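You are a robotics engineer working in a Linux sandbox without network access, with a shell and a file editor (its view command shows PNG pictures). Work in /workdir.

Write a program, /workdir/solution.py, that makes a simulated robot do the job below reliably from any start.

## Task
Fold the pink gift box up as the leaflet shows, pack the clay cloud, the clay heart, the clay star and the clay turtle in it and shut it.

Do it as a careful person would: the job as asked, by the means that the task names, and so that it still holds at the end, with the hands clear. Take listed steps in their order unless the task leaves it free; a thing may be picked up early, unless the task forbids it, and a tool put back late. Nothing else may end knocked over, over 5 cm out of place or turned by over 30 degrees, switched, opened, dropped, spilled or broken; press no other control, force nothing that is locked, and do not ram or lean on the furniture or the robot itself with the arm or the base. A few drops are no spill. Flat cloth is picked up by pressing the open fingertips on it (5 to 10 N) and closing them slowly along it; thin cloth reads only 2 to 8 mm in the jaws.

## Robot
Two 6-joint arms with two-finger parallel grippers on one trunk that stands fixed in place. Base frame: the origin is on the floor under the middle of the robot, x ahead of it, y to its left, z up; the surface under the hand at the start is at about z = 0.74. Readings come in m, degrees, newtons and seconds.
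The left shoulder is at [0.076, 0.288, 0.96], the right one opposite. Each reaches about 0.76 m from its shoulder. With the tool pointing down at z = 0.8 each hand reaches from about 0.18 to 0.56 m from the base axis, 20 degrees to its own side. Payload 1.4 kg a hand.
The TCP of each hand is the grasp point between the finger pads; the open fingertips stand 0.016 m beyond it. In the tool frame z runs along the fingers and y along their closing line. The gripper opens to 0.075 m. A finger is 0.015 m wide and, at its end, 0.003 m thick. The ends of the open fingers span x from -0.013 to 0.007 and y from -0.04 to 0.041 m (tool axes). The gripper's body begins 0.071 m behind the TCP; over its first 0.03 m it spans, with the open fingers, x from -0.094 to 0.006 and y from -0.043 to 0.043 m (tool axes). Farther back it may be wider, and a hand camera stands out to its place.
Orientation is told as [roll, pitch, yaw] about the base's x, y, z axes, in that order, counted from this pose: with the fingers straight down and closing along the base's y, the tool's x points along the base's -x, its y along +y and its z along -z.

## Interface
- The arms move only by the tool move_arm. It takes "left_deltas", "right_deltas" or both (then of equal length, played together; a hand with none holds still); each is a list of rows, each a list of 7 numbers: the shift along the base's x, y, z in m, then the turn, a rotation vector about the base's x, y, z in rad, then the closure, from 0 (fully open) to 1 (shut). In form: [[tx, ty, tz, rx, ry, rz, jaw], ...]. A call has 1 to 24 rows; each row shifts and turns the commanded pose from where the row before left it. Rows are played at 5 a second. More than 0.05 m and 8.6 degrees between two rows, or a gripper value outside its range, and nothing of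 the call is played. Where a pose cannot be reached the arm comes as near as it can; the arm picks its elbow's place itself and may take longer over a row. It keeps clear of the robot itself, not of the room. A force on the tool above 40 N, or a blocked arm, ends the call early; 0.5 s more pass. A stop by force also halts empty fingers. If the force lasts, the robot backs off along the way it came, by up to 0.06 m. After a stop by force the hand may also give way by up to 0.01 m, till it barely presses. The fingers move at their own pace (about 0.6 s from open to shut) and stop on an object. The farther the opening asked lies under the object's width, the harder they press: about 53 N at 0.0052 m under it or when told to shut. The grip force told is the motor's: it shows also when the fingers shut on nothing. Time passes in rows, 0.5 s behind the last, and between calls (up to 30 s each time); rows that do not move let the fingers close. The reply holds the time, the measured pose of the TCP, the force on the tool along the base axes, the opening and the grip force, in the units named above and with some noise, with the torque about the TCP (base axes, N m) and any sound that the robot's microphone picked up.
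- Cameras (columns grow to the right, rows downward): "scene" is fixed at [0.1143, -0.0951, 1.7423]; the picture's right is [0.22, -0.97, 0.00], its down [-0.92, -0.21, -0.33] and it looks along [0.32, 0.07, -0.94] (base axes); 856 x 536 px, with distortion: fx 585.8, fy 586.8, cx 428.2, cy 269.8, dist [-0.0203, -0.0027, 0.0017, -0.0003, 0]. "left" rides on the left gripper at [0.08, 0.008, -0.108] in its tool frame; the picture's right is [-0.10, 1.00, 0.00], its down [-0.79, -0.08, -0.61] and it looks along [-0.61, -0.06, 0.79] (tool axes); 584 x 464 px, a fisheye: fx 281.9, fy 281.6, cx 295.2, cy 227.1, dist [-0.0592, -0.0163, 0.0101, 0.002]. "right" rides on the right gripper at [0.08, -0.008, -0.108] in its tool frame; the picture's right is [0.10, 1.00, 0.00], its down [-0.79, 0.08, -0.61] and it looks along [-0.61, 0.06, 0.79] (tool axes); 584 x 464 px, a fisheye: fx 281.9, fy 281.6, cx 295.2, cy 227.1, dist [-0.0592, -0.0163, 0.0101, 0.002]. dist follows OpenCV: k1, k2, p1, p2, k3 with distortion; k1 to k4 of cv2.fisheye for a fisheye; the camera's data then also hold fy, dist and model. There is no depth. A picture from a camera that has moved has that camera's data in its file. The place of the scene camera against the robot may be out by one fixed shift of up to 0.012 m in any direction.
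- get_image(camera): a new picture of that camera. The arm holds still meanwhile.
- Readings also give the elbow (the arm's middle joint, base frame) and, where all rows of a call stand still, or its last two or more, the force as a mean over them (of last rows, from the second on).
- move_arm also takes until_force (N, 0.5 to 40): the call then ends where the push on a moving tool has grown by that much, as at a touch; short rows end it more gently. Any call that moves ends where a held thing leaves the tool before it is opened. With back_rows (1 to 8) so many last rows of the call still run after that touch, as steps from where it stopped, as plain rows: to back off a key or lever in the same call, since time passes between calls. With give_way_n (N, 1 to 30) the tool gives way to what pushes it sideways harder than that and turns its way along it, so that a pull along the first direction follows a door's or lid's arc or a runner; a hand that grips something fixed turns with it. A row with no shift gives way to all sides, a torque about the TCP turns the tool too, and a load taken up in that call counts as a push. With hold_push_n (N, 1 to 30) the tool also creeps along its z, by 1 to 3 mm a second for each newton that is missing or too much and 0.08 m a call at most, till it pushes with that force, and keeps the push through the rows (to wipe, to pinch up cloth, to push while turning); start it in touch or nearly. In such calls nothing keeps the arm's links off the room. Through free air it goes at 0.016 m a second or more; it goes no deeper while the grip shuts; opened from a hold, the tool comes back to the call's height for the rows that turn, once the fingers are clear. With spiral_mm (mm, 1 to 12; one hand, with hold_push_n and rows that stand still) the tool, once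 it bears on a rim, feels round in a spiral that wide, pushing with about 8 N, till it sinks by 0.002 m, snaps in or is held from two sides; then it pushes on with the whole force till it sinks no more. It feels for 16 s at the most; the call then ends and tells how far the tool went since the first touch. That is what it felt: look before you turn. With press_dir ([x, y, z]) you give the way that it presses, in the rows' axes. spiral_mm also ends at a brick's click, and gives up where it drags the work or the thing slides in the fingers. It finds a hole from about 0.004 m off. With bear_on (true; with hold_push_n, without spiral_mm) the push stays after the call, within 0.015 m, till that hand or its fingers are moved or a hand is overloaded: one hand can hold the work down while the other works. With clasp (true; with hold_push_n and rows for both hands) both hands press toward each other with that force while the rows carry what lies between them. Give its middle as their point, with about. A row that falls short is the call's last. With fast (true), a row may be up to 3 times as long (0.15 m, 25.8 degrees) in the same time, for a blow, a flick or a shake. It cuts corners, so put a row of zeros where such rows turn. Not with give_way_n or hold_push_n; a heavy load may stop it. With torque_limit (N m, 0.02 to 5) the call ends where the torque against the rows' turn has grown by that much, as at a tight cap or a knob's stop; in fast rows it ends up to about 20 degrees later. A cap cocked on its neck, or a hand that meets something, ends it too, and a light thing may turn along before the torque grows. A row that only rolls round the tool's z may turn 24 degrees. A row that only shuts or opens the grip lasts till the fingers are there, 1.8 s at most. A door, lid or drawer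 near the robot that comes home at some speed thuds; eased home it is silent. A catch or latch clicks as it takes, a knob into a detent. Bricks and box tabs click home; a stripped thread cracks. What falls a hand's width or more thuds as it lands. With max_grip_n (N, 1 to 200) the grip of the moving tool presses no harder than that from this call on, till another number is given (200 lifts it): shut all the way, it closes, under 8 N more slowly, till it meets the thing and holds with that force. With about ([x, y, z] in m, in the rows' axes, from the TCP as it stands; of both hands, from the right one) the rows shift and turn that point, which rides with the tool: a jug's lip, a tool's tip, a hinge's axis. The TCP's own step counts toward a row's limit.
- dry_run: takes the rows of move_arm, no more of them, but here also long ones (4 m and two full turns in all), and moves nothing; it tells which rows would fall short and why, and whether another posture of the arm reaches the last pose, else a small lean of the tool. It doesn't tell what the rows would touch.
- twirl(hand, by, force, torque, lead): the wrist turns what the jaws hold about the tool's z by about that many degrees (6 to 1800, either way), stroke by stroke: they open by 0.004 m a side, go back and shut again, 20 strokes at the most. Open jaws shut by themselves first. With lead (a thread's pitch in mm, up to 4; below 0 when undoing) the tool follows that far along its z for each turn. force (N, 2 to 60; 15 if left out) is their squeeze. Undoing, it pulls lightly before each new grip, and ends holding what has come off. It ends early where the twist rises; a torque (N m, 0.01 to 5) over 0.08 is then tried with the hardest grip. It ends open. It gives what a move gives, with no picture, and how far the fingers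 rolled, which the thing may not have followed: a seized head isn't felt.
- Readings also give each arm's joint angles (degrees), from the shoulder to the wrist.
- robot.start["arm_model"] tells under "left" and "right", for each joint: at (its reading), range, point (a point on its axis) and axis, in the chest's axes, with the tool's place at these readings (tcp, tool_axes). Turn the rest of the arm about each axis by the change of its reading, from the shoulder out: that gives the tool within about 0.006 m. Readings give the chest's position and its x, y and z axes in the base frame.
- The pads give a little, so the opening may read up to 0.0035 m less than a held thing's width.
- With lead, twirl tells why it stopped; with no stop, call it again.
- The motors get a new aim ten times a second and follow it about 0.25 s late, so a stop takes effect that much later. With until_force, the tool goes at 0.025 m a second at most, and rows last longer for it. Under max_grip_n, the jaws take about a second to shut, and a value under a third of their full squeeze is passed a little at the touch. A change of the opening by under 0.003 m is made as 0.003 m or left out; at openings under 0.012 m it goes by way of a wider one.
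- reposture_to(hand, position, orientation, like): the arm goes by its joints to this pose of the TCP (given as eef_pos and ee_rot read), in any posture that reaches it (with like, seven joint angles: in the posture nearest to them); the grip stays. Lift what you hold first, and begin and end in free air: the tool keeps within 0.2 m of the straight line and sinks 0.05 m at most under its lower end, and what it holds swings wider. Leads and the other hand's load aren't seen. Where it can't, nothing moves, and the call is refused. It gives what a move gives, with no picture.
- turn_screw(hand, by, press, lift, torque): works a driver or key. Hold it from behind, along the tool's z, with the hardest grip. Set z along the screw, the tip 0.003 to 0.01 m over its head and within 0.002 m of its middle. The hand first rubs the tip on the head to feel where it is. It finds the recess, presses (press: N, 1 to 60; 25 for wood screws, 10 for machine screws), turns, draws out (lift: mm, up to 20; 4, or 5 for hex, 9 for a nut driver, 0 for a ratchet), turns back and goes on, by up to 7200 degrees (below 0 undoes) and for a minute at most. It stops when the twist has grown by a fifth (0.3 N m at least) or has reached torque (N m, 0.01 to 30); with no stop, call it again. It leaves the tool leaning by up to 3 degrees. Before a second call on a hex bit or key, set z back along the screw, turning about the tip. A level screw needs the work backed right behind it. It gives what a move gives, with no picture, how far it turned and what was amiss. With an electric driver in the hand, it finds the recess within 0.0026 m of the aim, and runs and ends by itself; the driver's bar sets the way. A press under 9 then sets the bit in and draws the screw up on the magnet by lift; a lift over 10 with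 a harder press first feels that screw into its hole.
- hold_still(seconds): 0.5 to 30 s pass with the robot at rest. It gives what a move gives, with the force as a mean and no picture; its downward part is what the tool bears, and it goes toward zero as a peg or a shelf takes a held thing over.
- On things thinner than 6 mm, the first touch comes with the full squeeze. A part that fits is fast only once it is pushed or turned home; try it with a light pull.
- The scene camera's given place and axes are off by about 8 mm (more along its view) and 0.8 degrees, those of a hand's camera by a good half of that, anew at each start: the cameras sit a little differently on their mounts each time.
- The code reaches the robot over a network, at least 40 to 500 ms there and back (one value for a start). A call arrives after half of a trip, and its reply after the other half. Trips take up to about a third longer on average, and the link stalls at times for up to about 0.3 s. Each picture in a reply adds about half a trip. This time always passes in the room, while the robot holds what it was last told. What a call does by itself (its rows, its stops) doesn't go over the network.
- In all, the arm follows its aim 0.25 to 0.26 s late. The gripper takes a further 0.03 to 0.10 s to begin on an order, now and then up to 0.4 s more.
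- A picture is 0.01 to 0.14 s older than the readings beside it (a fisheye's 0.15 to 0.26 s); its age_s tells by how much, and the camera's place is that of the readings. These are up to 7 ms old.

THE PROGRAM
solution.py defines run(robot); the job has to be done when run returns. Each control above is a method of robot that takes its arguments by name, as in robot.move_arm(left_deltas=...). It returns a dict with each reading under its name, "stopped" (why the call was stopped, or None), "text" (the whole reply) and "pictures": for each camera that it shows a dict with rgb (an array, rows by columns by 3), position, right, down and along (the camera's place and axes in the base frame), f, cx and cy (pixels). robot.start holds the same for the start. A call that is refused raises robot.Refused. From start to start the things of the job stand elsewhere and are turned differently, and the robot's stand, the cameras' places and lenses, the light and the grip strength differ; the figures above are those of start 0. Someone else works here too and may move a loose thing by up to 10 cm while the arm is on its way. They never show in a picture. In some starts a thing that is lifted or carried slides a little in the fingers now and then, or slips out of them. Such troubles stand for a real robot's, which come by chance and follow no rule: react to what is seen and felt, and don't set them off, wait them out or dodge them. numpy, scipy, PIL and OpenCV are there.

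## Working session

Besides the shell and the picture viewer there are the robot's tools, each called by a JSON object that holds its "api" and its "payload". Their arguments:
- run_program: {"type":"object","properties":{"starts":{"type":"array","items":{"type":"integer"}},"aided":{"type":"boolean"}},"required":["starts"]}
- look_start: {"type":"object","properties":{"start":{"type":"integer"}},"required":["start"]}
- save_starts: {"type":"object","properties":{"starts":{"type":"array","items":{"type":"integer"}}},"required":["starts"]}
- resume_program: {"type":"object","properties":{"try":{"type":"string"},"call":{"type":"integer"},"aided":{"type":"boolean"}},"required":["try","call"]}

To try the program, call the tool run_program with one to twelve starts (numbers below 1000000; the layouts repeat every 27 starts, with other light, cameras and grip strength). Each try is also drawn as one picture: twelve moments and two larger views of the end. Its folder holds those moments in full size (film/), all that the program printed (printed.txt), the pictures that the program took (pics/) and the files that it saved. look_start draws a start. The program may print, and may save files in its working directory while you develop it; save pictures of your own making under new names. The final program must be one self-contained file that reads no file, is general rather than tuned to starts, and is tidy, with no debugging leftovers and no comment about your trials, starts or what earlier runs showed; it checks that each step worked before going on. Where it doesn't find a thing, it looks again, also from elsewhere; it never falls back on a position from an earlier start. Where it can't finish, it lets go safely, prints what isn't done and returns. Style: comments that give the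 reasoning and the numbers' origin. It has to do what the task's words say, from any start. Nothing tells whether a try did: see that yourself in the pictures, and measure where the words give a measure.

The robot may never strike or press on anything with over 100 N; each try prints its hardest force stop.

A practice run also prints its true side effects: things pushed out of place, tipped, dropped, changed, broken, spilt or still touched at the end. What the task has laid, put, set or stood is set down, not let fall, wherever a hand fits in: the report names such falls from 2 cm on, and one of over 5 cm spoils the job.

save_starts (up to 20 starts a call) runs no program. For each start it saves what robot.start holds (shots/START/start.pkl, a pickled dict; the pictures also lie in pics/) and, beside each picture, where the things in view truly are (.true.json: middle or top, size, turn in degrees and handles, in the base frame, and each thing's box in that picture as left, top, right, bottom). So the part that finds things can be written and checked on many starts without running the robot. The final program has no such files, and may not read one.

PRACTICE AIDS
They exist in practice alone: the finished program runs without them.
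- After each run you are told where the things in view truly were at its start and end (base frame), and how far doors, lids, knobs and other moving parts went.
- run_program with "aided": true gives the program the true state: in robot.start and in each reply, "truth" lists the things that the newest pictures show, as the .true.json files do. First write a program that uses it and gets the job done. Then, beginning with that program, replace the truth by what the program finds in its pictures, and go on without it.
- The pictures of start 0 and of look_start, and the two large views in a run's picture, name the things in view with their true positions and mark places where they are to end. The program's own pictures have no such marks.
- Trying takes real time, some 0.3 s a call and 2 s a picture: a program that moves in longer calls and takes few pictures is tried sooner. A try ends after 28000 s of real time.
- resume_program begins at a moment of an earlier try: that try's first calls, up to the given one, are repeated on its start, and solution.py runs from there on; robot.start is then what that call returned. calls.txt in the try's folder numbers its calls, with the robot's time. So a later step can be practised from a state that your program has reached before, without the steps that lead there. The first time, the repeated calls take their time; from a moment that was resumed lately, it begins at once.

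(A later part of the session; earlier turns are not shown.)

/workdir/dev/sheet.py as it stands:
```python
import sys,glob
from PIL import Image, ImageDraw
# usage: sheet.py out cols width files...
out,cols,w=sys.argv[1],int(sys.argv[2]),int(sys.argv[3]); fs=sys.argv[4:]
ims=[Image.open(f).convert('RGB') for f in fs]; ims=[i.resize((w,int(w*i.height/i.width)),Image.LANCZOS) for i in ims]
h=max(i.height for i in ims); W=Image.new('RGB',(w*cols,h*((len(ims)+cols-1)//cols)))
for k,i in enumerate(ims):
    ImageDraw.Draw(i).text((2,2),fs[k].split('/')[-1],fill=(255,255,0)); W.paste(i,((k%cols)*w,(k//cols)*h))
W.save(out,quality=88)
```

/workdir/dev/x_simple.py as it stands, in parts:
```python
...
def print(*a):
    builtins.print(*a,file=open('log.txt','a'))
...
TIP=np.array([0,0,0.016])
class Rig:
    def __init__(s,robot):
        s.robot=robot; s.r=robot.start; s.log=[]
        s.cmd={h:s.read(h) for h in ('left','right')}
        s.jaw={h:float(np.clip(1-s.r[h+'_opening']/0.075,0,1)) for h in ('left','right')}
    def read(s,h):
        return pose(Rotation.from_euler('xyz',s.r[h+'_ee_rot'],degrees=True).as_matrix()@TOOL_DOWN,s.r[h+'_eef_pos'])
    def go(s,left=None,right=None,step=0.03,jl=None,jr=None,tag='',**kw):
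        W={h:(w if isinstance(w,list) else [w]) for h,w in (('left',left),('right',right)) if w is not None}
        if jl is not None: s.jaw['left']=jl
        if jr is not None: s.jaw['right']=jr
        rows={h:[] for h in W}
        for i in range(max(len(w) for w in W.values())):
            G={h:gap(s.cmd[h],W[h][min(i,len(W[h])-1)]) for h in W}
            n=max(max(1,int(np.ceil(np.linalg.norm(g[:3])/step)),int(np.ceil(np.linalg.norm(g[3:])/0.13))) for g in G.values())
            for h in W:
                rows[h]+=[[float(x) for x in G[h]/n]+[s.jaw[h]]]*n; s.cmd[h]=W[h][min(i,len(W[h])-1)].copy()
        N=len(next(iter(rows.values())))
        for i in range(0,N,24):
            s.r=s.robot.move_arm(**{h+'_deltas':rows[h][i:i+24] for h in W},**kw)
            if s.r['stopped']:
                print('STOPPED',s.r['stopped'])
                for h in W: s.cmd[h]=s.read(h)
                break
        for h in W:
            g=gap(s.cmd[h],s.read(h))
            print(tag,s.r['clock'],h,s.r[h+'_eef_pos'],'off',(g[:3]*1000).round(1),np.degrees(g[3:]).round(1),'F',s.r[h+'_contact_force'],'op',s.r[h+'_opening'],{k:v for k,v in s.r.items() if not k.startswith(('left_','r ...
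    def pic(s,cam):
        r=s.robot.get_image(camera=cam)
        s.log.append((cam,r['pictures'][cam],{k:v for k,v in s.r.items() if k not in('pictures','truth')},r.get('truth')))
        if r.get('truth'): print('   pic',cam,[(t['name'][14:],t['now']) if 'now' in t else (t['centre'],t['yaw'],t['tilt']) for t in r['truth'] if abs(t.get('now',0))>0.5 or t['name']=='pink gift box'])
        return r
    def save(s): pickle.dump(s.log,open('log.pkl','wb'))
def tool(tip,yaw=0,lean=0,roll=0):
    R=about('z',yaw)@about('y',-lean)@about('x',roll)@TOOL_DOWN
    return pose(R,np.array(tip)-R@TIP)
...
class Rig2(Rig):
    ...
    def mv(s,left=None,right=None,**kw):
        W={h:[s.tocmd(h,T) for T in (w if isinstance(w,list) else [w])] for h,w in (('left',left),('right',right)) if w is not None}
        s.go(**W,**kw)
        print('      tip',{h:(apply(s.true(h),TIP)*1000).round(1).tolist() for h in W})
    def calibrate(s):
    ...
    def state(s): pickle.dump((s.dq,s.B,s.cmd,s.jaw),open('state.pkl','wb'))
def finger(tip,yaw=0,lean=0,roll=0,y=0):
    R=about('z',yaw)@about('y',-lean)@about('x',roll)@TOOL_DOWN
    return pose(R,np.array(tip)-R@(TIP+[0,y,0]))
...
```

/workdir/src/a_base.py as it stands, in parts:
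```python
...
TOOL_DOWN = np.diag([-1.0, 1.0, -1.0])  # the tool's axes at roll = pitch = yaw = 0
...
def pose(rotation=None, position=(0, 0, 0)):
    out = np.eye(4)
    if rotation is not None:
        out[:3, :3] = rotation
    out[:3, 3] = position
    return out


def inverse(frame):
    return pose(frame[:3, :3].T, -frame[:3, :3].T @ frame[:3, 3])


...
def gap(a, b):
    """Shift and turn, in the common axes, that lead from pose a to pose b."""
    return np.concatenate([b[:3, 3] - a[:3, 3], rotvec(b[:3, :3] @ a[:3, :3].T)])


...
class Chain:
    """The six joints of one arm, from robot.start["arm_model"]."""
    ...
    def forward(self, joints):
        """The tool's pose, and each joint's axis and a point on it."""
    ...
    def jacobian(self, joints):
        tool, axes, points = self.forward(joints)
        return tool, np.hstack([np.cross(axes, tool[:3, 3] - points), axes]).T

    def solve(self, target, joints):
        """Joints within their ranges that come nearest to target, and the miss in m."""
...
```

View /workdir/pics/s.jpg

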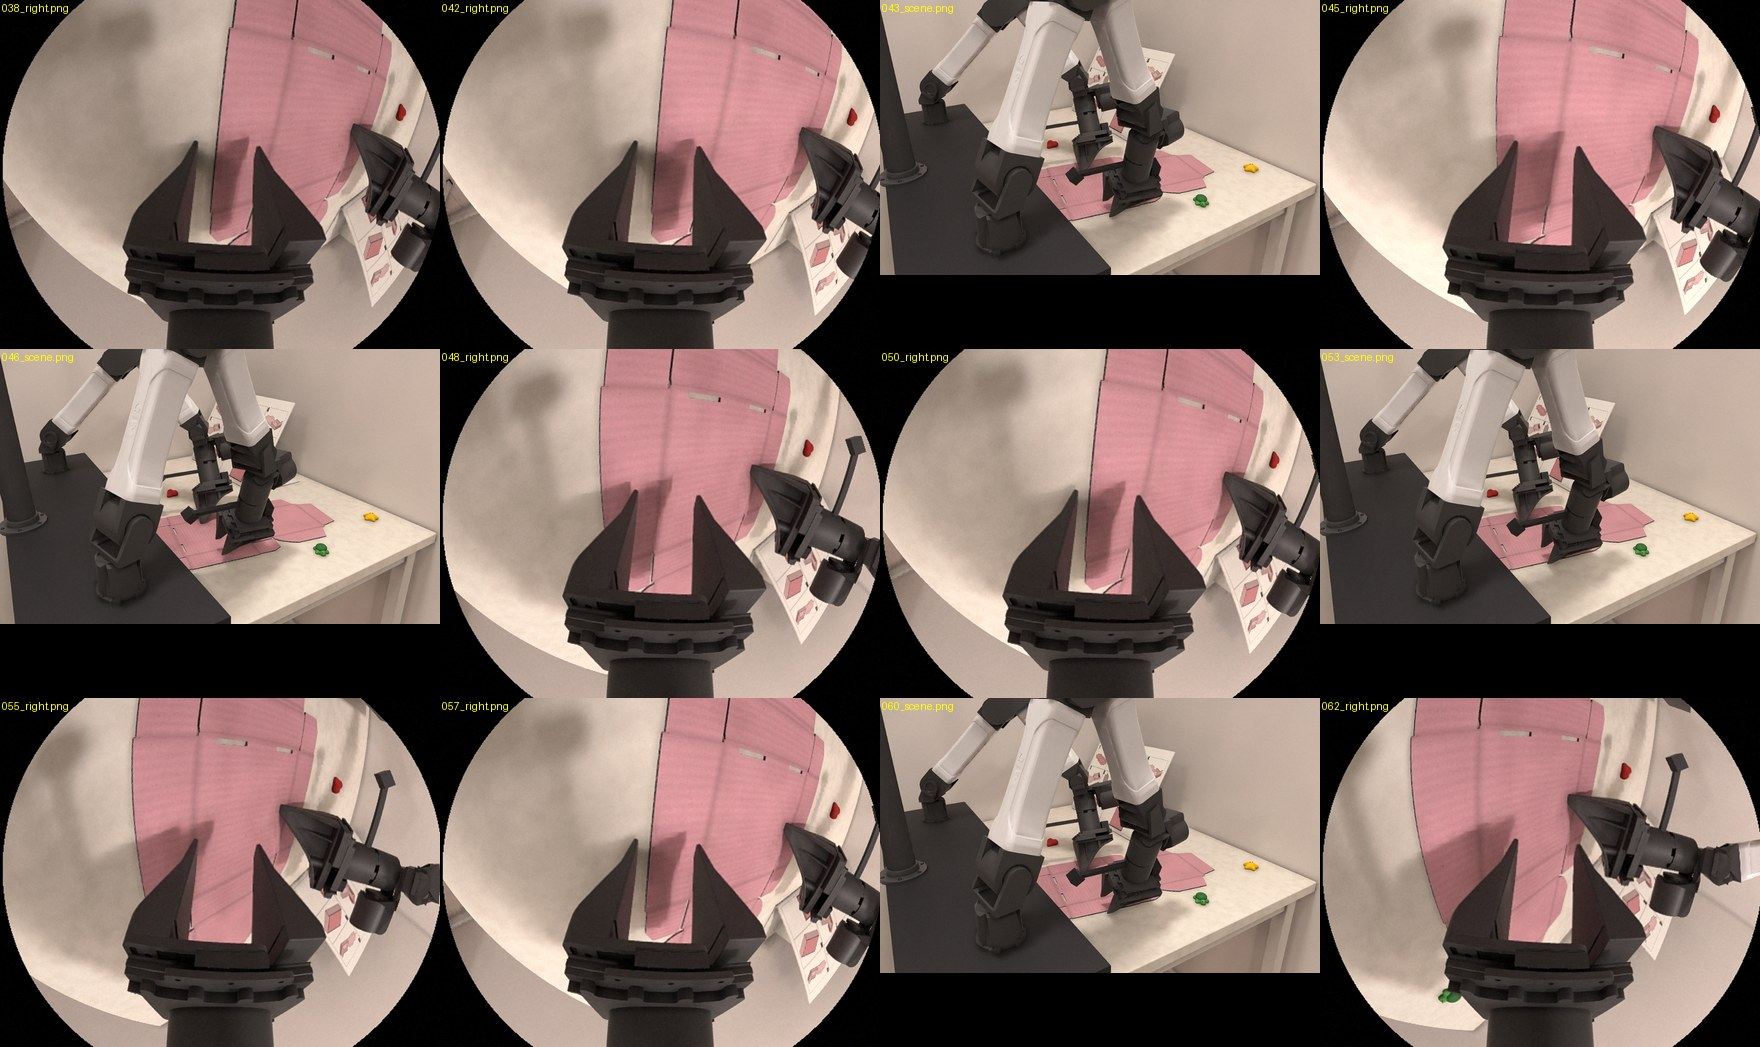

